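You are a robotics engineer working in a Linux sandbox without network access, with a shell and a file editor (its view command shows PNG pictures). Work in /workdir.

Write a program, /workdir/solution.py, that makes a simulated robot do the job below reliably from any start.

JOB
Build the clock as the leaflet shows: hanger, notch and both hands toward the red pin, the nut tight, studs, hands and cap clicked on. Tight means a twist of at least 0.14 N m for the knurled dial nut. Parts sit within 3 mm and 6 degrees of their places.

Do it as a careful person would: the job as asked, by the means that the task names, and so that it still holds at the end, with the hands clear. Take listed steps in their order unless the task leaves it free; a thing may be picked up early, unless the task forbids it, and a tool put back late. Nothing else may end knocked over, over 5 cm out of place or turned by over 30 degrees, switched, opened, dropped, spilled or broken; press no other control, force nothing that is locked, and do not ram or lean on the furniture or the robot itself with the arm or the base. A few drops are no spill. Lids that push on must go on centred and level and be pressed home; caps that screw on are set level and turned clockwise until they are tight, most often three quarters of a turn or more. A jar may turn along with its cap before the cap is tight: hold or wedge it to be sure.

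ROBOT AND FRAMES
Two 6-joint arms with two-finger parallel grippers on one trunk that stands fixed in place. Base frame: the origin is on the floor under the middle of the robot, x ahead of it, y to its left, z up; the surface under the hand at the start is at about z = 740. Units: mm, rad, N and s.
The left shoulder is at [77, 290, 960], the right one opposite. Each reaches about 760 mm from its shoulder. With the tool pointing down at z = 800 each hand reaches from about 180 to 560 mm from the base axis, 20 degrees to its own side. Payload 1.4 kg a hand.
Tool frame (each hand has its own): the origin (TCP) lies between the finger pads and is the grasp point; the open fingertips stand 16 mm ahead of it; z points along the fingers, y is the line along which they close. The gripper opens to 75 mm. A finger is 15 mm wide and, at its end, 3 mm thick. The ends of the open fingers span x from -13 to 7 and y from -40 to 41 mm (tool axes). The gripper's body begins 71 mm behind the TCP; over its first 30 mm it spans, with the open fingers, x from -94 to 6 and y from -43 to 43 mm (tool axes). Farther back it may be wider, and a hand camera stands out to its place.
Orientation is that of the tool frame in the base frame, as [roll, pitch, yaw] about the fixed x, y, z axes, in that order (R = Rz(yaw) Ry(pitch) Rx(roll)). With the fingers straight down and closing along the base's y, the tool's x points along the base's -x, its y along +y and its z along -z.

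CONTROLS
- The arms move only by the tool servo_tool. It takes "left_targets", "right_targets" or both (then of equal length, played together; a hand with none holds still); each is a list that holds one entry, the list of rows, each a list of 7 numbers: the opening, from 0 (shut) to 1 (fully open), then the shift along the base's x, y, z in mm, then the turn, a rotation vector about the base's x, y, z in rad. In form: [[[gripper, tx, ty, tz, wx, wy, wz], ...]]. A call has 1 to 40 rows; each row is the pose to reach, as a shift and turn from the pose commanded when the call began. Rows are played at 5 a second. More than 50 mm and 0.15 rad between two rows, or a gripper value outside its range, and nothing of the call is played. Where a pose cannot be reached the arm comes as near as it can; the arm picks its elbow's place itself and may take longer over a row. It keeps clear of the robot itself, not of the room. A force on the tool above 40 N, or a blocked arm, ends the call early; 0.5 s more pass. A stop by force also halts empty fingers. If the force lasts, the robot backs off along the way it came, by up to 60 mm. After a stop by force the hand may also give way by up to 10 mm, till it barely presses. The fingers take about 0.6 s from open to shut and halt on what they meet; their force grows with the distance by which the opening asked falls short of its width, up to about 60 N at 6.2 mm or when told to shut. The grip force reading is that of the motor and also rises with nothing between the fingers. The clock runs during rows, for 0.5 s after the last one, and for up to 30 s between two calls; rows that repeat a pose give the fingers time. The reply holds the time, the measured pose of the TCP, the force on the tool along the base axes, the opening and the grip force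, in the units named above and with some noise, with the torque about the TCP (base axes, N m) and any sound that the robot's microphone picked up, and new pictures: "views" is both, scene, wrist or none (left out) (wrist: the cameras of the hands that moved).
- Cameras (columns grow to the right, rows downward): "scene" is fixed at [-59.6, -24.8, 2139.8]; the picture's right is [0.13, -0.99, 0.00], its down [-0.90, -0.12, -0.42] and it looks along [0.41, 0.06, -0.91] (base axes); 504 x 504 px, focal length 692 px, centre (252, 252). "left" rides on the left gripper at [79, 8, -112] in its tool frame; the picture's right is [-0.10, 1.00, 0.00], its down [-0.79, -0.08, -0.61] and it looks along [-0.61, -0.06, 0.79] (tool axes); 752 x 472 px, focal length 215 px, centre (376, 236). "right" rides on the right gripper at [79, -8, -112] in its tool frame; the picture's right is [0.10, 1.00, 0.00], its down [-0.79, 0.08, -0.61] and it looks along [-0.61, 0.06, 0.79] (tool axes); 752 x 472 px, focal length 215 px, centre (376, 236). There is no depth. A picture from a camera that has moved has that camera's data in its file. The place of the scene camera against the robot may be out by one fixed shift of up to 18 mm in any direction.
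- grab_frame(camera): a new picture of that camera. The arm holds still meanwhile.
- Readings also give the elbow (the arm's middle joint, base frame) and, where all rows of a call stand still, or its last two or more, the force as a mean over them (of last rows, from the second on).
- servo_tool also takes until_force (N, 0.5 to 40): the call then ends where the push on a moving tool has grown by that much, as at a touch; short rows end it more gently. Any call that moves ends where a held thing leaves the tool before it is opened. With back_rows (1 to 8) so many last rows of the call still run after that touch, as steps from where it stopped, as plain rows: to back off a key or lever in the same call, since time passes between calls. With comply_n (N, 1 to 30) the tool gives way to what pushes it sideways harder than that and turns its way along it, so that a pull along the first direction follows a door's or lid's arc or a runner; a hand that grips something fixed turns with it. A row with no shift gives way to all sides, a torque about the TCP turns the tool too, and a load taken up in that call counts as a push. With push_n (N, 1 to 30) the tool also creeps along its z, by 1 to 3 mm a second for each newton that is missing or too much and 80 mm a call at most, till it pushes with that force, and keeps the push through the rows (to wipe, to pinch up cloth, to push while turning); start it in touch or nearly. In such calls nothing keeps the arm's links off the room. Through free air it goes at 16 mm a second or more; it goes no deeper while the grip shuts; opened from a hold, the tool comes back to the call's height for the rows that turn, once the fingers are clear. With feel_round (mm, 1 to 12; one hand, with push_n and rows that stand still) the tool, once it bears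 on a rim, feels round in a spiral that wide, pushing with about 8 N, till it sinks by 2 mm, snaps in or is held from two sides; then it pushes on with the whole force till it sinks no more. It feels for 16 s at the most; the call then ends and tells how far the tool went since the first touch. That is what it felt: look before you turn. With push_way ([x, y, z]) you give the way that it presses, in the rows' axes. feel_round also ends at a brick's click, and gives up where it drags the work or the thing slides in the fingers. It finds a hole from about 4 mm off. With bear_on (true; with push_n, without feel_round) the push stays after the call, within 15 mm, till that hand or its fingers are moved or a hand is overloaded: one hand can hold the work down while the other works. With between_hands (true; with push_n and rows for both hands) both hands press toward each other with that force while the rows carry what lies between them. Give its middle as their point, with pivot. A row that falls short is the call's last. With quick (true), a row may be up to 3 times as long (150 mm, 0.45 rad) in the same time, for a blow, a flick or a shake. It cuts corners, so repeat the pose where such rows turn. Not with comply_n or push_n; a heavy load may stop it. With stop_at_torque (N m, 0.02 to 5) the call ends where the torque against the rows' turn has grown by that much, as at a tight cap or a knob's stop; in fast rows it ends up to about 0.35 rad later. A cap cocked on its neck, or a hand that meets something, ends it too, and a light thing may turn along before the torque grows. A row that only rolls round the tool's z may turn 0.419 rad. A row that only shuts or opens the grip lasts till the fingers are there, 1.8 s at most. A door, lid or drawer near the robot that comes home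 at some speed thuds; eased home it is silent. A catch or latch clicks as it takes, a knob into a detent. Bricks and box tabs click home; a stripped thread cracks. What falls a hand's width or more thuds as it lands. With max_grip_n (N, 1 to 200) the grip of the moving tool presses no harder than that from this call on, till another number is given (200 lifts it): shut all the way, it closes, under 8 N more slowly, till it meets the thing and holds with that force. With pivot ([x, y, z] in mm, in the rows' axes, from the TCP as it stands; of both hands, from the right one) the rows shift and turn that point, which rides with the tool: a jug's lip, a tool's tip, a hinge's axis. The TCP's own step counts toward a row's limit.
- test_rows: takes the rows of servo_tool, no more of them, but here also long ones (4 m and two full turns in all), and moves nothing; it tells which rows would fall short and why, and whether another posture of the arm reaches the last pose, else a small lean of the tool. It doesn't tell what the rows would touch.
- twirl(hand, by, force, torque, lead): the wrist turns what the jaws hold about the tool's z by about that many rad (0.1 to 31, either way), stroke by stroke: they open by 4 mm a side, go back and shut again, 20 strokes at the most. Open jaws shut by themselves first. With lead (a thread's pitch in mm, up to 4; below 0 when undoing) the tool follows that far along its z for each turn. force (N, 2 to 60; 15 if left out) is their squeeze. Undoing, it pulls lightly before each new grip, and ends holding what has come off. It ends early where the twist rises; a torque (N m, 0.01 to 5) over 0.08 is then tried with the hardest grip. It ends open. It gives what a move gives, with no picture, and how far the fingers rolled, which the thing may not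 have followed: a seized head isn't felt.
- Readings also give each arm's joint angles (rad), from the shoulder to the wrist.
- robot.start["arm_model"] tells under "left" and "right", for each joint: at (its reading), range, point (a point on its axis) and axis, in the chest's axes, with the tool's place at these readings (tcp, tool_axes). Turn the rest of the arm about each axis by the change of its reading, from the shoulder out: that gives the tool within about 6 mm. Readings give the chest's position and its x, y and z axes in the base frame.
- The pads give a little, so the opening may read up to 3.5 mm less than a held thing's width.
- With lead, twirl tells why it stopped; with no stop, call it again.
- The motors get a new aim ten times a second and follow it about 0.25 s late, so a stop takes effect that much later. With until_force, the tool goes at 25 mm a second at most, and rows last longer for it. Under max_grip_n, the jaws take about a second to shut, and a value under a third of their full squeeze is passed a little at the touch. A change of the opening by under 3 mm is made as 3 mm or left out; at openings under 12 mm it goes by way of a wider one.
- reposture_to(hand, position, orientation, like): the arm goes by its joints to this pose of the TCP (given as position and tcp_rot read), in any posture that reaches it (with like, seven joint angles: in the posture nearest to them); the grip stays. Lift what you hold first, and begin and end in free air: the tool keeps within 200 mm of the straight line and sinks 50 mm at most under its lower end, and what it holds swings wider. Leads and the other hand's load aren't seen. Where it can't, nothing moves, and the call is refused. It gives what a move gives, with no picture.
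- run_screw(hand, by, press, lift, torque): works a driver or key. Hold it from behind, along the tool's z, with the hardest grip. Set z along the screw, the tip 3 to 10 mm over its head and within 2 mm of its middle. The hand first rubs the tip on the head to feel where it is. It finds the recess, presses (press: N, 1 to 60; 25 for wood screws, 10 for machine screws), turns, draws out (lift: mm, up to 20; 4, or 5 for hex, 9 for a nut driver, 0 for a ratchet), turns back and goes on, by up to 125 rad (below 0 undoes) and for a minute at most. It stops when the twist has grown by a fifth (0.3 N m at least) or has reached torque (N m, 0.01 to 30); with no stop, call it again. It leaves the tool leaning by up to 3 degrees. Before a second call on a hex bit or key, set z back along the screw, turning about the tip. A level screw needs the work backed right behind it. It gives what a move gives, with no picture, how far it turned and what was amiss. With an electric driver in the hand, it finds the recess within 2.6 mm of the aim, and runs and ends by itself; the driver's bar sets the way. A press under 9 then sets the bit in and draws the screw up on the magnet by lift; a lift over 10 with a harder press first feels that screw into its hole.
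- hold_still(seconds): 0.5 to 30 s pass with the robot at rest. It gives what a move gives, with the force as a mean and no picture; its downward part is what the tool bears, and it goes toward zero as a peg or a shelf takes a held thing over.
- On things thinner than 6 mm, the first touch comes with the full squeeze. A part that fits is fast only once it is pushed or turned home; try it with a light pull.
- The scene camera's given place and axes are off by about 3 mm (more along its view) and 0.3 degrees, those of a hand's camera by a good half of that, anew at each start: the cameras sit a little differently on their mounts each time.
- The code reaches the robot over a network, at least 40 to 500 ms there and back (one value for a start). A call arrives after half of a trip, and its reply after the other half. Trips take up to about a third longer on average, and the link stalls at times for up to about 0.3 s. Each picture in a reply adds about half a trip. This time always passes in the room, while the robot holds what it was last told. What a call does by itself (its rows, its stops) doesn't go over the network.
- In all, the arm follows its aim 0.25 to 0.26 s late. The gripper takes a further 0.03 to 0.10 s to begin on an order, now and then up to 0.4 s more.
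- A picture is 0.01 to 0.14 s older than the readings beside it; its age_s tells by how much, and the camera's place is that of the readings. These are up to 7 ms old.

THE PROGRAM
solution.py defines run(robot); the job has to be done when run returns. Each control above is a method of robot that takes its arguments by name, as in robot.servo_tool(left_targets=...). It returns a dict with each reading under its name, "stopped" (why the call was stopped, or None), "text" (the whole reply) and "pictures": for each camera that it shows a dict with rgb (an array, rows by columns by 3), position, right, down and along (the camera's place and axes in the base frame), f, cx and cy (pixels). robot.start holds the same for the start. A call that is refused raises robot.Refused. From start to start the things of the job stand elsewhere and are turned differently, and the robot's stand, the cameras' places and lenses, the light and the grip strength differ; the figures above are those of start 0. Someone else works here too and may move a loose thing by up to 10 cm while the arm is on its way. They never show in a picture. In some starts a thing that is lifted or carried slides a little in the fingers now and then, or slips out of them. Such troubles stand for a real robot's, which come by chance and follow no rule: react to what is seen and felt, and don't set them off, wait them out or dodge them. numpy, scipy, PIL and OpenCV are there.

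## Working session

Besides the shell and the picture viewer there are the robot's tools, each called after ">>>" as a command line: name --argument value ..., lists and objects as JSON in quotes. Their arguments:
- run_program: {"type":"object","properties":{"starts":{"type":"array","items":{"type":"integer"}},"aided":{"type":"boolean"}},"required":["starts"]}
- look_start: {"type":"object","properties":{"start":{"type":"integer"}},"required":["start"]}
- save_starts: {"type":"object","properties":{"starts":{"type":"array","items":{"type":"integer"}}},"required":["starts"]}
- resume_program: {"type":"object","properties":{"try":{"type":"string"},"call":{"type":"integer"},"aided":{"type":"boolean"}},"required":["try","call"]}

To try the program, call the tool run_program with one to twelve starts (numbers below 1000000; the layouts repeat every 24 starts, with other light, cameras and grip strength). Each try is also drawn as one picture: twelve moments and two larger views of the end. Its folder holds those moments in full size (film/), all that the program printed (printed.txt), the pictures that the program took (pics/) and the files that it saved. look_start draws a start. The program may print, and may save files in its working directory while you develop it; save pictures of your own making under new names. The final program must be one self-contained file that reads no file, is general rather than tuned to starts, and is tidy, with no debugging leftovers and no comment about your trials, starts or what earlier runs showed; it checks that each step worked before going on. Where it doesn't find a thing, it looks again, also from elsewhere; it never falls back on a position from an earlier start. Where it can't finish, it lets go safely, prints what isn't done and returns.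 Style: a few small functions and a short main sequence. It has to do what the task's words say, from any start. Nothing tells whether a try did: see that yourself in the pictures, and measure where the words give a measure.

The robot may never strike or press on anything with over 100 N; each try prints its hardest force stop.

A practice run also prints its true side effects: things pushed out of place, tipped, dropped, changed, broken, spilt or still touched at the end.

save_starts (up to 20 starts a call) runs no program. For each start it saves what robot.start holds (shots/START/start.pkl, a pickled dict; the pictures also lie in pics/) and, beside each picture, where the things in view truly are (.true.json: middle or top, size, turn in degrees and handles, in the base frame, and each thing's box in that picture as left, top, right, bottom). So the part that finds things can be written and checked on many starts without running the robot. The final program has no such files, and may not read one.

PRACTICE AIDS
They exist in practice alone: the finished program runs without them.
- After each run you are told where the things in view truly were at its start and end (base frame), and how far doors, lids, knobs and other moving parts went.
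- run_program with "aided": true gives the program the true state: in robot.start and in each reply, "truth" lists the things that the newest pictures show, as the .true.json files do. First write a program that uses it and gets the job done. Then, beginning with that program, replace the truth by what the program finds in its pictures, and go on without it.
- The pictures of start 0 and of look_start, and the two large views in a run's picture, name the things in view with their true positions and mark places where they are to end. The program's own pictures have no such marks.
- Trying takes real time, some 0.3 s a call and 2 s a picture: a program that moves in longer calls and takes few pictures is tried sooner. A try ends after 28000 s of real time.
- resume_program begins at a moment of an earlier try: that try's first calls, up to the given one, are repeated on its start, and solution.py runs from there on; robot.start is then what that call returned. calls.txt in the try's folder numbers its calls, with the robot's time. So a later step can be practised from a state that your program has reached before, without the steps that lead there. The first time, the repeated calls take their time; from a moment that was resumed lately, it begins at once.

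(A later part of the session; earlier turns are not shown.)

```bash
cd /workdir; wc -l src/*.py; cat w/cfg.py; cat src/f_planning.py
```

```text
  157 src/a_geometry.py
  183 src/b_arm.py
   76 src/c_things.py
  242 src/d_vision.py
  201 src/e_survey.py
  162 src/f_planning.py
  163 src/g_bench.py
  229 src/h_handling.py
  320 src/i_steps.py
 1733 total
until=99;tries=4


# -------------------------------------------------------------------- planning

# How a part is taken: its width there, the height of the fingertips' middle on it, the squeeze.
GRIPS = {
    "movement": (8, 24, 60), "rubber washer": (24, 4.3, 4), "brass washer": (21.8, 4.3, 15),
    "nut": (21, 6, 60), "stud": (13.8, 9.5, 60), "hour hand": (13.8, 7.5, 60),
    "minute hand": (13.8, 7.5, 60), "cap": (13, 7.8, 60),
}
ROOM = 11                               # by which the fingers open wider than a part
HEADINGS, TILTS = np.arange(0, 360, 10), np.arange(-30, 61, 5)
TURNS = about(Z, HEADINGS)
BALLS = np.array(                       # that fill a hand up to its wrist: centre and radius
    [(0, 0, 8, 10), (-10, 0, -12, 20), (35, 0, -105, 22), (79, 0, -112, 24)]
    + [(x, side * y, z, 27) for x, y, z in ((-28, 12, -38), (-20, 20, -72), (-68, 20, -72))
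       for side in (1, -1)]
    + [(-44, 0, -125, 36), (-44, 0, -180, 38)], float)
SIGHT = np.outer(np.linspace(.15, .6, 8), (79, 0, -112))    # from the fingers toward the camera
TRUNK = Thing("trunk", np.eye(4), [(None, box((0, 165), (-400, 400), (0, 905)))])


def fingertip(tilt):
    """The middle of the fingertips' lower corner, in the tool's frame."""
    return np.multiply.outer(np.clip(tilt / 15, -1, 1), 3 * X) + 13.3 * Z


def square_grasps(thing):
    """Poses of the tool in a part's frame that close squarely across its axis, and their costs."""
    heading, tilt = box(HEADINGS, np.arange(-140, 220, 5) if thing.name == "stud" else TILTS).T
    over_blade = thing.name.endswith("hand") * (abs(np.sin(np.radians(heading))) > .4)
    height = GRIPS[thing.name][1] + (thing.name == "stud") * np.clip(9 * np.cos(np.radians(tilt)), -4.5, 4.2)
    return aimed(np.outer(height, Z), attitude(heading, tilt), fingertip(tilt)), 3 * over_blade


def rough_grasps(thing):
    """The same for grasps that only do to bring a part, as it lies, out into the open: rolled
    ones, and ones that stay a little short of its middle."""
    width, height, _ = GRIPS[thing.name]
    heading, tilt, roll, short = np.r_[box(HEADINGS, TILTS, np.arange(-40, 41, 10), (0,)),
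                                       box(HEADINGS, TILTS, (0,), (3,))].T
    turns = attitude(heading, tilt, roll)
    spots = place(thing.pose @ frame(height * Z)) - short[:, None] * about(Z, heading)[:, :3, 0]
    dip = abs(turns[:, 2, 1]) * (width + ROOM + 5) / 2
    lift = np.maximum(thing.corners()[:, 2].min() + dip + 4.3 - spots[:, 2], 0)
    return inv(thing.pose) @ raised(aimed(spots, turns, fingertip(tilt)), lift), (abs(roll) + short) / 3


def hand_points(width):
    """Points on the hand with its camera, and where its fingers pass as they close on a width."""
    depths, *section = np.array(FINGER[::-1]).T
    ball = box(*[(-1, -.4, .4, 1)] * 3)
    points = [box(np.linspace(-94, 6, 6), np.linspace(-44, 44, 5), (-64, -100)),
              box((-76, -12), (-32, 32), (-140, -200)),
              17 * ball / norm(ball, axis=1)[:, None] + (79, 0, -112)]
    for z in (16.3, 14.9, 11, 6, 0, -7, -15, -25, -37, -52):
        low, high, thick = (np.interp(z, depths, values) for values in section)
        across = np.linspace(width / 2, (width + ROOM) / 2 + thick, 3)
        points.append(box(np.linspace(low, high, 3 if z > -10 else 5), np.r_[across, -across], (z,)))
    return np.concatenate(points)


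def sunk(points, tops):
    """How far each set of points reaches into what stands on a map."""
    return (tops[cell_at(points)] - points[..., 2]).max(-1)


def effort(arm, tools, width, tops):
    """How awkward each pose of the tool is for an arm, infinite where it won't do."""
    q, spare = arm.solve(tools)
    spare = np.minimum(spare, arm.solve(raised(tools, 20))[1])
    can = np.flatnonzero(spare > 0)
    points = hand_points(width)
    points[points[:, 0] > 60, 1] += 8 * arm.side
    points = carry(tools[can], points)
    tilt = np.degrees(np.arcsin(-tools[can, 2, 0]))
    cost = np.full(len(tools), np.inf)
    cost[can] = 20 / (spare[can] + 3) + ((tilt - 25) / 25) ** 2 + (q[can, 4:] ** 2).sum(1) / 4
    for margin, penalty in ((2, np.inf), (4, 2), (6, 1), (10, .5)):
        cost[can[sunk(points, widened(tops, margin)) > -1]] += penalty
    cost[can[sunk(carry(tools[can], SIGHT) + 10 * Z, widened(tops, 6)) > 0]] += 1.2
    return cost


def efforts(arms, thing, grasps, poses, tops, slant, toll=None):
    """The effort of holding a part in each pose, by each arm and grasp whose fingers then close
    along a line with no more than that slant. A toll for the tool's poses may come on top, and
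    those that have been tried on this part before count as worse."""
    up = np.einsum("pi,gij->pgj", poses[:, 2, :3], grasps[:, :3, :3])
    which = np.nonzero((abs(up[..., 1]) < slant) & (up[..., 2] < -.49) & (up[..., 0] < .55))
    tools = poses[which[0]] @ grasps[which[1]]
    _, first, same = np.unique((tools.reshape(-1, 16) @ np.sqrt(np.arange(2, 18))).round(9),
                               return_index=True, return_inverse=True)
    table = np.full((len(poses), len(arms), len(grasps)), np.inf, np.float32)
    for k, arm in enumerate(arms):
        cost = effort(arm, tools[first], GRIPS[thing.name][0], tops)
        for tried in thing.tried:
            cost += 1.5 * (norm(carry(tools[first], SIGHT) - carry(tried, SIGHT), axis=-1).max(1) < 10)
        if toll:
            cost[cost < np.inf] += toll(arm, tools[first][cost < np.inf])
        table[which[0], k, which[1]] = cost[same]
    return table


def crowding(arm, tools, others):
    """How much each pose of an arm's tool and each one of the other arm's get in each other's way."""
    mine, theirs = (carry(poses, BALLS[:, :3]) for poses in (tools, others))
    gap = np.min([(norm(mine[:, None, None, k] - theirs, axis=-1) - BALLS[:, 3]).min(-1) - radius
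                  for k, radius in enumerate(BALLS[:, 3])], 0)
    crossed = arm.side * (mine[:, None, -1, 1] - theirs[:, -1, 1]) < 100
    return np.where(crossed | (gap < 20), np.inf, np.maximum(5 - gap / 10, 0) ** 2)


def free_poses(thing, lying, tops, count):
    """Poses in which a part, lying in one of these ways, fits on free spots before both arms."""
    room = cv2.distanceTransform(np.uint8(tops < TABLE), cv2.DIST_L2, 5) * CELL
    merit = np.minimum(room, 60) - norm(CELLS - (370, 0), axis=-1) / 6 - 100 * (room < 25)
    poses = []
    for _ in range(count):
        spot = CELLS[np.unravel_index(merit.argmax(), MAP_SIZE)]
        merit[norm(CELLS - spot, axis=-1) < 70] = -np.inf
        poses += [frame((*spot, TABLE)) @ TURNS @ way for way in lying]
    poses = np.concatenate(poses)
    return poses[sunk(thing.corners(poses) * (1, 1, 0) + TABLE * Z, widened(tops, 12)) < 0]


def next_move(arms, thing, goals, tops, toll):
    """The first move of the easiest way to bring a part to one of the goals, if need be by way of
    free spots: (arm, grasp, where to, whether that is a goal), or None."""
    leans = (0, 50, 100, 180) if thing.name == "stud" else ()
    rests = free_poses(thing, [resting(thing, lean) for lean in leans] or [np.eye(4)], tops, 4)
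    poses, (grasps, costs) = np.concatenate([goals, rests]), square_grasps(thing)
    now = efforts(arms, thing, grasps, thing.pose[None], tops, .08)
    then = np.concatenate([efforts(arms, thing, grasps, goals, tops, .08, toll),
                           efforts(arms, thing, grasps, rests, tops, .08)])
    left = np.r_[np.zeros(len(goals)), np.full(len(rests), np.inf)]
    for _ in range(3):
        onward = (then + left[:, None, None]).min(0) + costs
        left[len(goals):] = (then[len(goals):] + onward).min((1, 2)) + 4
    total = now + costs + then + left[:, None, None]
    target, arm, grasp = np.unravel_index(total.argmin(), total.shape)
    if total.min() < np.inf:
        return arms[arm], grasps[grasp], poses[target], target < len(goals)


def least_effort(arms, thing, tops):
    """How awkward the easiest grasp of a part is, as it lies."""
    grasps, costs = rough_grasps(thing)
    return (efforts(arms, thing, grasps, thing.pose[None], tops, 1) + costs).min()


def move_aside(arms, thing, tops, tops_later):
    """The easiest move that brings a part, as it lies, to a free spot."""
    grasps, costs = rough_grasps(thing)
    now = efforts(arms, thing, grasps, thing.pose[None], tops, 1)[0] + costs
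    best = np.argsort(now.min(0))[:30]
    lying = frame(-place(thing.pose) * (1, 1, 0) - thing.corners()[:, 2].min() * Z) @ thing.pose
    rests = free_poses(thing, [lying], tops_later, 3)
    total = now[:, best] + efforts(arms, thing, grasps[best], rests, np.maximum(tops, tops_later), 1)
    target, arm, grasp = np.unravel_index(total.argmin(), total.shape)
    if total.min() < np.inf:
        return arms[arm], grasps[best[grasp]], rests[target], False
```

```bash
cd /workdir; cat src/i_steps.py
```

```text
# ------------------------------------------------------------------- the steps

SHAFT_TOP = TABLE + 88.5
# The height of each part's underside over the dial's, and how near it must come to go on.
SEATS = {"hour hand": (19, 1), "minute hand": (27, .8), "cap": (35.5, 1)}
TRIES = 6
TIGHT = .24                             # N m as the motors read it, their friction included


def part_named(bench, name):
    """A loose part of that kind: the leftmost of those that have been found."""
    return max((part for part in bench.loose if part.name == name),
               key=lambda part: -np.inf if part.pose is None else part.pose[1, 3])


def is_on_seat(part, base, view):
    """Tells whether a view shows a part where it should be on its base."""
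    seat = as_seen(base, view) @ inv(base.pose) @ part.pose
    heights = np.arange(SHAFT_TOP - seat[2, 3])
    likely = agreement(part, [view], raised(seat, heights)) - heights / 200
    seen = Thing(part.name, raised(seat, heights[likely.argmax()]))
    match = fit(seen, [view], (.7, .7, 3, 0, 0, .1))
    print("   built_in", part.name, match, place(inv(seat) @ seen.pose), yaw_of(inv(seat) @ seen.pose))
    return match > .3 and seen.pose[2, 3] < seat[2, 3] + 3


def is_seated(bench, arm, part, base):
    """Backs off from a part and looks at it."""
    arm.move(*arm.posture(raised(part.pose, np.array([12, 22, 32]))), step=8, rest=3)
    return is_on_seat(part, base, bench.look(arm))


def build_in(bench, arm, base, seat):
    """Lets go of the load on its seat. A washer that hangs on the shaft is pushed down, and a
    part that isn't seen there is looked for, in case it has fallen off."""
    part = arm.load
    let_go(arm, seat)
    seated = is_seated(bench, arm, part, base)
    for gap in (12, 16) if part.name.endswith("washer") else ():
        if not seated:
            arm.set_gap(gap)
            arm.sink(raised(seat, 2), 12, give=3)
            seated = is_seated(bench, arm, part, base)
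    if not (seated or any(is_on_seat(part, base, view) for view in bench.looks_round(place(seat)))):
        part.has_fallen = True
        with suppress(Trouble):
            bench.search(part, place(seat))
        if part.pose is not None and norm(place(part.pose) - place(seat)) > 8:
            raise Trouble(f"the {part.name} has fallen off")
    part.pose = seat
    bench.note_built(part)


def leave_clicked(bench, arm, seat):
    """Lets go of a part that has clicked home; it counts as built even if the arm then stops."""
    bench.note_built(arm.load)
    with suppress(Trouble):
        let_go(arm, seat)


def bring_into_open(bench, part):
    """Moves a part that lies on another, or would be hard to take once the dial is on the jig."""
    mounted = Thing("dial", raised(bench.jig.pose, 49))
    for _ in range(4):
        if part.pose is None:
            return
        maps = bench.tops(bench.things(part)), bench.tops(bench.things(part, bench.dial) + [mounted])
        now, later = (least_effort(bench.arms, part, tops) for tops in maps)
        if later < now + 2 and part.corners()[:, 2].min() < TABLE + 4:
            return
        with suppress(Moved):
            if not set_aside(bench, part, maps[1]):
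                return


def clear_round_jig(bench):
    for part in bench.loose:
        attempt(bench, lambda bench: bring_into_open(bench, part))


def seat_movement(bench):
    """Sets the movement into its pocket, one corner first."""
    arm, seat = fetch(bench, part_named(bench, "movement"), raised(bench.jig.pose, 30)[None])
    seat_seen = line_up(bench, arm, bench.jig, seat, 12)
    corner = np.sign(place(inv(seat) @ arm.root)) * (1, 1, 0)
    way = ((-2.5, 14, 7), (-2.5, 0, 7), (3.5, 0, 7), (3.5, -1, 3), (3.5, -4, 0), (0, -4, 0))
    for twist in (0, 1.2, -1.2, 2.4, -2.4):
        for shift, height, lean in way:
            pose = (seat_seen @ about(Z, twist) @ frame((28 + shift) * corner + height * Z)
                    @ about(np.cross(Z, corner) / norm(corner), lean) @ frame(-28 * corner))
            arm.move(arm.posture(pose), step=2.5)
        print("   movement", place(inv(seat_seen) @ arm.held))
        if arm.held[2, 3] < seat_seen[2, 3] + 2.5:
            return build_in(bench, arm, bench.jig, seat)
        arm.move(arm.posture(raised(seat_seen, 20)), step=6)
    raise Trouble("the movement doesn't go into its pocket")


def put_on_shaft(bench, name, base, height, above):
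    """Threads a washer or the nut on the shaft, and lets it go a little above its seat."""
    arm, goal = fetch(bench, part_named(bench, name), raised(base.pose, height + above) @ TURNS)
    entry = SHAFT_TOP - goal[2, 3]
    slide_on(arm, line_up(bench, arm, base, goal, entry), entry, 4.5)
    build_in(bench, arm, base, raised(goal, -above))


def dial_grasp(bench, seat):
    """The arm and the tool's pose that take the dial's rim from above, and the level hold after."""
    heading, pitch, roll = box(np.arange(0, 360, 3), (12, 17, 22, 27), (90, -90)).T
    level, pitched = attitude(heading, 90, roll), attitude(heading, 90 - pitch, roll)
    rims = 3 * Z - 69 * level[:, :3, 2]
    holds = inv(aimed(rims, level, 16 * Z))
    grasps = aimed(rims - 9 * np.outer(np.tan(np.radians(pitch)), Z), pitched, 16 * Z)
    goals = seat @ about(np.cross(Z, level[:, :3, 2]), 2.5)
    tools = np.array([bench.dial.pose @ grasps, goals @ inv(holds)])
    maps = [bench.tops(bench.things(bench.dial, *but)) for but in ([bench.cup], [bench.jig] + bench.built)]
    near = np.max([sunk(carry(poses, hand_points(20)), widened(tops, 12))
                   for poses, tops in zip(tools, maps)], 0)
    tools = np.r_[tools, tools @ frame(-32 * Z)]
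    ease = [np.minimum(arm.solve(tools)[1].min(0), 60) - 10 * np.maximum(near + 10, 0) - pitch / 3
            for arm in bench.arms]
    arm, best = np.unravel_index(np.argmax(ease), np.shape(ease))
    return bench.arms[arm], grasps[best], holds[best]


def take_dial(bench, arm, grasp, hold):
    """Takes the dial by its rim; it tips into the plane of the fingers as it leaves the cup."""
    dial = bench.dial
    view = bench.picture_from(arm, dial.pose @ grasp @ frame(-38 * Z), 33).blank_gripper()
    match = fit(dial, [view], (3, 3, 1, 0, 0, .02))
    print("   dial", match, place(dial.pose))
    if match < .3:
        bench.search(dial, place(dial.pose))
        raise Moved("the dial has moved")
    tool = dial.pose @ grasp
    arm.move(*arm.posture(tool @ frame(np.outer((-25, -10, 0), Z))), step=6)
    arm.set_gap(0, 15)
    if not 3 < arm.opening < 20:
        arm.set_gap(33)
        arm.move(arm.posture(tool @ frame(-38 * Z)), step=6)
        raise Trouble("the fingers missed the dial")
    arm.move(*arm.posture(raised(tool, np.array([15, 40, 70, 120]))), step=6)
    arm.set_gap(0)
    arm.load, arm.taken, arm.hold = dial, (dial.pose, inv(grasp), 5.5), hold


def mount_dial(bench):
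    """One arm carries the dial to the shaft while the other one watches."""
    dial, seat = bench.dial, raised(bench.jig.pose, 49)
    if dial.pose is None:
        bench.search(dial, place(bench.cup.pose))
    arm, grasp, hold = dial_grasp(bench, raised(seat, 9))
    watcher = arm.other
    turns = attitude(-40 * watcher.side, np.arange(25, 51, 5))
    posts = frame(place(seat) + (-10, 170 * watcher.side, 180)) @ turns
    post = posts[np.argmax(np.minimum(watcher.solve(posts)[1], 15))]
    view = bench.picture_from(watcher, post, 10).blank_gripper()
    seat = frame(place(as_seen(bench.built[0], view)) + 19 * Z) @ about(Z, yaw_of(as_seen(bench.jig, view)))
    goal = raised(seat, 9) @ about(np.cross(Z, hold[2, :3]), 2.5)
    entry = SHAFT_TOP - goal[2, 3]
    take_dial(bench, arm, grasp, hold)
    bring(arm, raised(goal, entry + 45))
    watcher.travel(post)
    for height in (25, 12):
        seen = Thing("dial", arm.held)
        match = fit(seen, [bench.look(watcher)], (10, 10, 10, .1, .1, .1), (12, 8, 5, 3, 2))
        print("   dial in hand", match, place(inv(arm.held) @ seen.pose), np.degrees(turn_of(inv(arm.held) @ seen.pose)),
              "off", place(inv(goal) @ seen.pose), np.degrees(turn_of(inv(goal) @ seen.pose)))
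        if match < .35:
            raise Trouble("the dial isn't seen in the hand")
        arm.hold = inv(arm.tool) @ seen.pose
        for above in (height + 5, height):
            arm.trim()
            arm.move(arm.posture(raised(goal, entry + above)), step=4)
    slide_on(arm, goal, entry, 6)
    let_go_of_dial(arm, raised(bench.jig.pose, 49), 14)
    seen = Thing("dial", seat)
    match = fit(seen, [bench.look(watcher)], ANY_WAY)
    off = inv(seat) @ seen.pose
    print("   dial on", match, place(off), np.degrees(turn_of(off)))
    if match < .35 or norm(place(off)) > 6 or lean_of(off) > 2 or abs(yaw_of(off)) > 4:
        raise Trouble("the dial isn't on its seat")


def nut_strokes(bench):
    """The arm and the tool's poses for the best clockwise stroke round the nut."""
    nut, tops, best = bench.built[-1], bench.tops(bench.things(bench.built[-1])), (0,)
    for arm, tilt in itertools.product(bench.arms, range(15, 50, 5)):
        headings = heading_of(place(nut.pose) - place(arm.root)) + np.arange(80, -81, -5)
        tools = aimed(place(bench.dial.pose) + 15.5 * Z, attitude(headings, tilt), fingertip(tilt))
        spare = arm.solve(tools)[1] * (effort(arm, tools, GRIPS["nut"][0], tops) < np.inf)
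        stretch = max(np.split(np.arange(len(tools)), np.flatnonzero(spare < 15)), key=len)[1:]
        merit = np.minimum(spare[stretch], 25).sum() - 2 * tilt
        if merit > best[0]:
            best = merit, arm, tools[stretch]
    if best[0] < 100:
        raise Trouble("there is no way to turn the nut")
    return best[1:]


def tighten_nut(bench):
    """Turns the nut stroke by stroke, and bit by bit once it resists, till it is tight."""
    arm, tools = nut_strokes(bench)
    width, resists, twists = GRIPS["nut"][0], False, []
    view = bench.picture_from(arm, raised(tools[len(tools) // 2], 40), width + ROOM).blank_gripper()
    tools = frame(place(as_seen(bench.dial, view)) - place(bench.dial.pose)) @ tools
    arm.travel(raised(tools[0], 30))
    arm.move(*arm.posture(raised(tools[0], np.array([20, 10, 0]))), step=5)
    stroke = arm.posture(raised(tools[1:], -2))
    for _ in range(10 * 72 // len(tools)):
        arm.set_gap(0)
        if abs(arm.opening - width) > 4:
            arm.set_gap(width + ROOM)
            raise Trouble("the fingers missed the nut")
        if resists:
            for first in range(0, len(stroke), 2):
                arm.move(*stroke[first:first + 2])
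                print("   twist", arm.twist)
                twists += [arm.twist] * (arm.twist > TIGHT)
                if sum(twists) > 1.8 * TIGHT:
                    return arm.set_gap(width + ROOM)
            resists = arm.twist > .5 * TIGHT
        else:
            try:
                arm.move(*stroke[::3], stroke[-1], stop_at_torque=.14)
                resists = arm.twist > .6 * TIGHT
            except Trouble:
                resists = True
            print("   stroke", arm.twist, resists)
        arm.set_gap(width + ROOM)
        back = tools[:norm(stroke - arm.q, axis=1).argmin() + 1][::-1]
        arm.move(*arm.posture(back[::3]), arm.posture(back[-1]))
    raise Trouble("the nut doesn't get tight")


def holdings(bench, arm, hole):
    """Poses of a tool that holds the dial down against a push at a hole, and their efforts."""
    spots = box(*[np.arange(-45, 46, 22.5)] * 2, (11,))
    spots = spots[(norm(spots[:, :2], axis=1) > 40) & (spots @ hole < norm(hole))]
    heading, tilt = box(np.arange(-90, 91, 15), np.arange(10, 51, 10)).T
    tools = aimed(carry(bench.dial.pose, spots)[:, None], attitude(heading, tilt), fingertip(tilt))
    tools = tools.reshape(-1, 4, 4)
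    cost = effort(arm, tools, 0, bench.tops(bench.things()))
    return tools[cost < 6], cost[cost < 6] / 2


def hold_dial(arm, tools):
    """Presses on the dial with the first of these poses of the tool that the arm can get to."""
    tool = next((tool for tool in tools if arm.can_follow(arm.route(tool))), None)
    if tool is None:
        raise Trouble("there is no room to hold the dial")
    arm.hold, arm.gap = frame(16 * Z), 0
    spot = tool @ arm.hold
    arm.travel(raised(spot, 8))
    arm.sink(raised(spot, -14), 6, give=3)
    arm.press(HOLD_DOWN)


def put_in_stud(bench, hole):
    """One hand pushes a stud into a hole, while the other keeps the clock from tipping."""
    helps = {arm: holdings(bench, arm.other, hole) for arm in bench.arms}

    def costs(arm, tools):
        return crowding(arm, tools, helps[arm][0]) + helps[arm][1]

    arm, seat = fetch(bench, part_named(bench, "stud"), bench.dial.pose @ frame(hole + Z) @ TURNS,
                      lambda arm, tools: costs(arm, tools).min(1, initial=np.inf))
    seat_seen = line_up(bench, arm, bench.dial, seat, 5)
    working = raised(seat @ inv(arm.hold), np.array([0, 20]))
    hold_dial(arm.other, helps[arm][0][costs(arm, working).clip(0, 99).sum(0).argsort()[:12]])
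    snap_on(arm, seat_seen, 5, 1.3)
    leave_clicked(bench, arm, seat)


def click_on(bench, name):
    """Pushes a hand or the cap home on the shaft."""
    height, capture = SEATS[name]
    seats = raised(bench.dial.pose, height) @ (TURNS if name == "cap" else TURNS[:1])
    arm, seat = fetch(bench, part_named(bench, name), seats)
    entry = SHAFT_TOP - seat[2, 3]
    snap_on(arm, line_up(bench, arm, bench.dial, seat, entry), entry, capture)
    leave_clicked(bench, arm, seat)


STEPS = [
    ("finding the parts", Bench.survey),
    ("making room", clear_round_jig),
    ("the movement", seat_movement),
    ("the rubber washer", lambda bench: put_on_shaft(bench, "rubber washer", bench.jig, 46, 4)),
    ("the dial", mount_dial),
    ("the brass washer", lambda bench: put_on_shaft(bench, "brass washer", bench.dial, 6, 4)),
    ("the nut", lambda bench: put_on_shaft(bench, "nut", bench.dial, 13.5, -2)),
    ("tightening the nut", tighten_nut),
    *[(f"stud {k + 1}", lambda bench, k=k: put_in_stud(bench, STUD_HOLES[k])) for k in range(4)],
    *[(f"the {name}", lambda bench, name=name: click_on(bench, name)) for name in SEATS],
]


def attempt(bench, step):
    """Does a step, and does it again if it goes wrong; tells whether it was done."""
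    for _ in range(TRIES):
        try:
            recover(bench)
            step(bench)
            return True
        except Exception as trouble:    # also a refusal, or a picture that gives nothing to go by
            print(trouble)
    return False


def run(robot):
    bench = Bench(robot)
    to_do = list(STEPS)
    while to_do and attempt(bench, to_do[0][1]):
        to_do.pop(0)
    for arm in bench.arms:
        attempt(bench, lambda bench: bench.park(arm))
    print("Not done: " + ", ".join(name for name, _ in to_do) if to_do else "The clock is built.")
```

```bash
cd /workdir; cat src/h_handling.py; cat w/dry.py; cat w/stat.py; cat w/build.py
```

```text
# -------------------------------------------------------------------- handling

NIMBLE = np.array([.1, .3, .3, 1, 1, .2])       # how well each joint does for small steps
FLEX = 2                                # by which the fingers seem longer when they bear on something
LANDINGS = 24
HOLD_DOWN = 6                           # N with which the other hand bears on the dial
RUB = 2.2 * np.array([(0, 0), (1, 0), (-1, 0), (0, 1), (0, -1), (0, 0)])


class Moved(Trouble):
    """A thing isn't as it was when its move was planned, so that is to be planned anew."""


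def come_down(arm, pose, flat):
    """Lowers the open fingers round a part; gives the height at which they are held up. Round a
    flat one they go down to the table. They land once more if they have slid or gone too deep."""
    arm.move(*arm.posture(raised(pose, np.array([23, 16]))), step=6)
    arm.trim(AXES @ Y)
    height = arm.sink(raised(pose, -4 * flat), 1 + 3 * flat, give=3) - 4 * flat
    if flat and norm((place(arm.held) - place(pose))[:2]) > 2:
        arm.sink(raised(pose, height), .5, via=[arm.posture(raised(pose, height + 6))])
    elif height < -1.7 and not flat:
        height = arm.sink(pose, 1 - height, give=3, via=[arm.posture(raised(pose, 8 - height))])
    arm.droop = np.zeros(6)
    return height


def pick(bench, arm, thing, grasp):
    """Takes a part off the table, after a last look at it. The fingers close gently at first, so
    that they don't flick away a part that they only just touch."""
    width, height, squeeze = GRIPS[thing.name]
    planned, flat = thing.pose, thing.name.endswith("washer")
    thing.tried.append(planned @ grasp)
    bench.reach(arm, raised(planned, 30), width + ROOM, inv(grasp))
    pose = bench.seen_close(thing, bench.look(arm))
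    if pose is None:
        bench.search(thing, place(planned))
        if thing.distance_to(planned) > 4:
            raise Moved(f"the {thing.name} has moved")
        pose = thing.pose
        bench.reach(arm, raised(planned, 30), width + ROOM, inv(grasp))
    left = come_down(arm, raised(pose, thing.take_higher), flat)
    if left > 3:
        bench.search(thing, place(pose))
        raise Trouble(f"the fingers don't get down to the {thing.name}")
    if flat or left > 1:
        arm.press(min(squeeze / 2, 5) * flat)
    for force in (10, squeeze) if squeeze > 20 else (squeeze,):
        arm.set_gap(0, force)
    if not .6 * width < arm.opening < width + 6:
        arm.set_gap(width + ROOM)
        bench.search(thing, place(pose))
        raise Moved(f"the fingers missed the {thing.name}")
    arm.hold = inv(arm.tool) @ pose
    arm.hold = frame(-place(arm.hold @ frame(height * Z)) * Y) @ arm.hold
    arm.load, arm.taken = thing, (arm.held, arm.hold, arm.opening)


def bring(arm, pose):
    """Carries the load to a pose and makes sure that it is still there."""
    arm.travel(pose)
    if arm.opening < arm.taken[2] / 2:
        raise Trouble(f"the {arm.load.name} has slipped out")


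def let_go(arm, pose):
    """Opens the fingers on the load, which stays in that pose."""
    part, arm.load = arm.load, None
    part.pose = pose
    arm.set_gap(GRIPS[part.name][0] + ROOM)


def let_go_of_dial(arm, pose, gap):
    """Opens the fingers that far and draws them off the dial's rim."""
    arm.set_gap(gap)
    arm.load.pose, arm.load, arm.droop = pose, None, np.zeros(6)
    tool = arm.tool if gap < 20 else pose @ inv(arm.hold)
    arm.move(*arm.solve(tool @ frame(np.outer((0, -15, -32), Z)))[0], step=6)


def put_back_dial(arm, pose):
    """Lays the dial back on its cup, in a grip that is loose enough for it to tip level again."""
    bring(arm, raised(pose, 55))
    arm.move(arm.posture(raised(pose, 30)), step=4)
    arm.set_gap(0, 6)
    arm.move(*arm.posture(raised(pose, np.array([15, 0]))), step=3)
    let_go_of_dial(arm, pose, 33)


def put_down(bench, arm, pose):
    part = arm.load
    if part.name == "dial":
        return put_back_dial(arm, pose)
    bring(arm, raised(pose, 14))
    arm.sink(raised(pose, -4), 3, give=3)
    arm.press(0)
    let_go(arm, frame((place(arm.held) - place(pose)) * (1, 1, 0)) @ pose)
    if part.name == "stud":
        bench.search(part, place(pose))


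def recover(bench):
    """Raises the arms, looks for what they have lost and puts back what they still hold."""
    for arm in bench.arms * 2:
        with suppress(Trouble):
            arm.rise()
    for arm in bench.arms:
        if arm.load is None:
            continue
        arm.play([arm.aim] * 3)
        if arm.opening < arm.taken[2] / 2:
            lost, arm.load, arm.droop = arm.load, None, np.zeros(6)
            lost.has_fallen = True
            bench.search(lost, place(arm.held))
        else:
            bench.park(arm.other)
            pose, arm.hold, _ = arm.taken
            put_down(bench, arm, pose)


def set_aside(bench, thing, tops_later):
    """Moves a part, or else a neighbour that is in its way, to a free spot; tells if it could."""
    around = sorted((norm(place(other.pose) - place(thing.pose)), k)
                    for k, other in enumerate(bench.loose) if other.pose is not None)
    for part in [bench.loose[k] for distance, k in around if distance < 50]:
        tops = bench.tops(bench.things(part))
        move = move_aside(bench.arms, part, tops, np.maximum(tops, tops_later))
        if move:
            arm, grasp, spot, _ = move
            pick(bench, arm, part, grasp)
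            put_down(bench, arm, spot)
            return True
    return False


def fetch(bench, thing, seats, toll=None):
    """Takes a part so that it can go to one of its seats; gives the arm and that seat."""
    for _ in range(12):
        if thing.pose is None:
            bench.search(thing, place(bench.cup.pose))
        tops = bench.tops(bench.things(thing))
        tops[abs(tops - thing.floor) < 1] -= 4
        move = next_move(bench.arms, thing, seats, tops, toll)
        try:
            if move:
                arm, grasp, target, is_seat = move
                pick(bench, arm, thing, grasp)
                if is_seat:
                    return arm, target
                put_down(bench, arm, target)
            elif not set_aside(bench, thing, tops):
                break
        except Moved:
            continue
    bench.search(thing, place(thing.pose))
    raise Trouble(f"there is no way to take the {thing.name}")


def as_seen(thing, view):
    """A fixed thing's pose as one view has it, which goes best with that posture of the arm."""
    seen = Thing(thing.name, thing.pose)
    return seen.pose if fit(seen, [view], (3, 3, 1, 0, 0, .02)) > .3 else thing.pose


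def line_up(bench, arm, base, seat, entry):
    """Brings the load over its seat on a base; sees how it sits in the fingers, and gives the
    seat as it is seen from there. A thin washer can hardly have slid up or down. A hand's blade
    is half hidden by a finger, so its turn is believed only in part."""
    bring(arm, raised(seat, entry + 14))
    view, load = bench.look(arm), Thing(arm.load.name, arm.held)
    if fit(load, [view], (2, 2, 2, 0, 0, .1)) > .35:
        pose = view.least_change(arm.held, load.pose, 8 if load.name.endswith("washer") else 1)
        turned = yaw_of(inv(arm.held) @ pose) * load.name.endswith("hand")
        arm.hold = inv(arm.tool) @ pose @ about(Z, -np.clip(turned / 2, -2, 2))
    if arm.solve(seat @ inv(arm.hold))[1] < -6:
        raise Trouble(f"the {load.name} has turned too far in the fingers")
    view.labels[view.cover(load.pieces, load.pose, 5)] = UNSEEN
    return as_seen(base, view) @ inv(base.pose) @ seat


def landings(arm, seat, entry, capture):
    """Lowers the load onto its seat time after time, each time where the hole most likely is,
    and rubs it round there; yields the height at which it is held up."""
    offsets = np.moveaxis(np.indices((41, 41)), 0, -1) / 4 - 5
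    chance = np.exp(-norm(offsets, axis=-1) ** 2 / 6)
    slopes = jacobian(arm.posture(seat), place(arm.hold))
    steer = (np.linalg.pinv(slopes * NIMBLE[:, None]) * NIMBLE)[:2]
    wanted, shift, level, way = np.zeros(2), np.zeros(2), entry, []
    for count in range(LANDINGS):
        way.append(arm.posture(raised(seat, level + 5)) + shift @ steer)
        rub = RUB @ about(Z, 50 * count)[:2, :2] if count else RUB[:1]
        level = arm.sink(seat, max(level - 5.5, -3), 4.5, (shift + rub) @ steer, way)
        landed = (place(arm.held) - place(seat) - FLEX * arm.tool[:3, 2])[:2]
        if norm(landed) > 14:
            break
        yield level
        way = [arm.posture(raised(seat, level + 7)) + shift @ steer]
        chance *= 1 - .8 * np.exp(-(norm(offsets - landed, axis=-1) / capture) ** 4)
        best = offsets.reshape(-1, 2)[cv2.GaussianBlur(chance, (0, 0), 2.5).argmax()]
        shift, wanted = np.clip(shift + best - wanted + (wanted - landed) / 2, -6, 6), best
    raise Trouble(f"the {arm.load.name} doesn't find its seat")


def slide_on(arm, seat, entry, deep):
    """Threads the load on the shaft till it is no more than deep above its seat."""
    next(level for level in landings(arm, seat, entry, 1) if level < deep)


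def snap_on(arm, seat, entry, capture):
    """Finds the load's hole or pin and pushes it home, till it is heard to snap. A stud that is
    well down and still doesn't sits so deep in the fingers that they bear on the dial."""
    arm.heard, pushed, deep_pushes = "", [], 0
    for count, level in enumerate(landings(arm, raised(seat, -4), entry + 4, capture)):
        spot, is_deep = place(arm.held) * (1, 1, 3), level < 6.4
        in_vain = sum(norm(spot - other) < 2.5 for other in pushed)
        if level < min(6.4 + count / 5, 9.5) and in_vain < 1 + is_deep:
            if not (arm.other.parked or arm.other.aim_known):
                arm.other.press(HOLD_DOWN)
            with suppress(Trouble):
                arm.push(23 + 4 * in_vain)
            pushed.append(spot)
            deep_pushes += is_deep
        if "snap" in arm.heard:
            return
        if arm.load.name == "stud" and deep_pushes > 1:
            arm.load.take_higher += 1.5
            raise Trouble("the stud doesn't click")
exec(open('/workdir/w/p1.py').read().split("if __name__")[0])
f=lambda T:'%d/%d'%(wrapped(heading_of(T[:3,1])-90),np.degrees(np.arcsin(-T[2,0])))+(' R%d'%np.degrees(np.arcsin(T[2,1])) if abs(T[2,1])>.05 else '')
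OUT=[]
def pick(b,a,t,g):
    a.load,a.hold=t,inv(g);T=t.pose@g;tops=b.tops(b.things(t));c=effort(a,T[None],GRIPS[t.name][0],tops)[0]
    OUT.append(f'{a.name[0]}:{t.name[:4]}{t.pose[:2,3].astype(int)}'+(f'L{lean_of(t.pose):.0f}' if lean_of(t.pose)>2 else '')+f' {f(T)} e{c:.1f}')
def put_down(b,a,p):OUT.append(f'-> {p[:2,3].astype(int)} L{lean_of(p):.0f} {f(p@inv(a.hold))};');a.load.pose=p if abs(lean_of(p)-100)>1 else frame(place(p)*(1,1,0)+740*Z)@about(Z,heading_of(p[:3,2]))@resting(a.load,90);a.load=None
Bench.search=lambda *a:None
def recover(b):pass
def bench(i):
    if os.path.exists(f"/workdir/w/sv{i}.pkl"):
        b=pickle.load(open(f"/workdir/w/sv{i}.pkl","rb"));[t.__dict__.setdefault('tried',[]) for t in b.loose];return b
    A,J,D,cup,P,fx=layout(i)
    b=Bench.__new__(Bench);b.arms=A;b.jig,b.dial,b.cup=J,D,cup;b.rack=Thing('rack',J.pose@frame((45,-240.7,0)));b.rail=Thing('rail',J.pose@frame((-65.5,-190.5,0)));b.loose=P;b.table=np.ones(MAP_SIZE,bool);b.built=[];b.leaflet=(CELLS[...,0]>J.pose[0,3]+208)&(abs(CELLS[...,1]-J.pose[1,3])<200)
    return b
def do(b,name,seats,toll=None,down=0):
    if not any(t.name==name for t in b.loose):return OUT.append("(hidden)")
    n=len(OUT);t=part_named(b,name)
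    try:
        a,s=fetch(b,t,seats,toll);OUT.append('=> '+f(s@inv(a.hold))+' |')
        if len(OUT)==n+2 and float(OUT[n].split('e')[-1])<4:del OUT[n:]
    except Trouble as e:OUT.append(f'FAIL {name} {t.pose[:2,3]} |');s=seats[0]
    t.pose=raised(s,-down);b.loose.remove(t);b.built.append(t)
if __name__=='__main__':
  for i in map(int,sys.argv[1:]) if sys.argv[1:] else range(24):
    b=bench(i);OUT.clear();t0=time.time();J=b.jig.pose;clear_round_jig(b);OUT.append('||')
    do(b,'movement',raised(J,30)[None]);do(b,'rubber washer',raised(J,50)@TURNS,down=4);b.dial.pose=D=raised(J,49)
    do(b,'brass washer',raised(D,10)@TURNS,down=4);do(b,'nut',raised(D,11.5)@TURNS,down=-2)
    for hole in STUD_HOLES:
        helps={a:holdings(b,b.arms[a is b.arms[0]],hole) for a in b.arms}
        do(b,'stud',D@frame(hole+Z)@TURNS,lambda a,T:(crowding(a,T,helps[a][0])+helps[a][1]).min(1,initial=np.inf))
    for n,(h,_) in SEATS.items():do(b,n,raised(D,h)@(TURNS if n=='cap' else TURNS[:1]))
    print(i,J[:2,3].astype(int),'%.0fs'%(time.time()-t0),' '.join(OUT),flush=True)
import glob,re,collections,os
rows=[]
for d in sorted(glob.glob('/workdir/runs/0[789]*')+glob.glob('/workdir/runs/1*')):
    if not os.path.exists(d+'/log.txt'):continue
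    cur=None;name=None
    for l in open(d+'/log.txt'):
        m=re.match(r'\d+ pick (\w+) ([a-z ]+) \[',l)
        if m:name=m[2]
        m=re.match(r'\d+ line_up (\w+) .* t(-?\d+) r.* spare (-?\d+)',l)
        if m:cur=dict(run=d[14:17],name=name,arm=m[1],t=int(m[2]),sp=int(m[3]),s=0,p=0,b=0,ok=None);rows.append(cur)
        if cur:
            cur['s']+=f"sink {cur['arm'][0]}" in l;cur['p']+=' push ' in l;cur['b']+='blocked' in l
            if ' built ' in l:cur['ok']=True;cur=None
            elif l.startswith('## the'):cur['ok']=False;cur=None
G=collections.defaultdict(list)
for r in rows:
    if r['name'] in('stud','cap','hour hand','minute hand') and r['run']!='080':G[(r['name'][:4],r['arm'][0],5*round(r['t']/5))].append(r)
for k in sorted(G):print(k,' '.join(f"{r['sp']}:{r['s']}/{r['p']}{'B' if r['b'] else ''}{'' if r['ok'] else '!!'}" for r in G[k]))
import glob,re
s=''.join(open(f).read() for f in sorted(glob.glob('/workdir/src/*.py')))
s=re.sub(r'^ *print\("   (?:[^\n]*,\n)?[^\n]*\n','',s,flags=re.M)
open('/workdir/w/final.py','w').write(s);compile(s,'final','exec')
print(len(s.split('\n')),'lines; prints:',re.findall(r'print\(.*',s),'long:',[k+1 for k,l in enumerate(s.split('\n')) if len(l)>110])
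```

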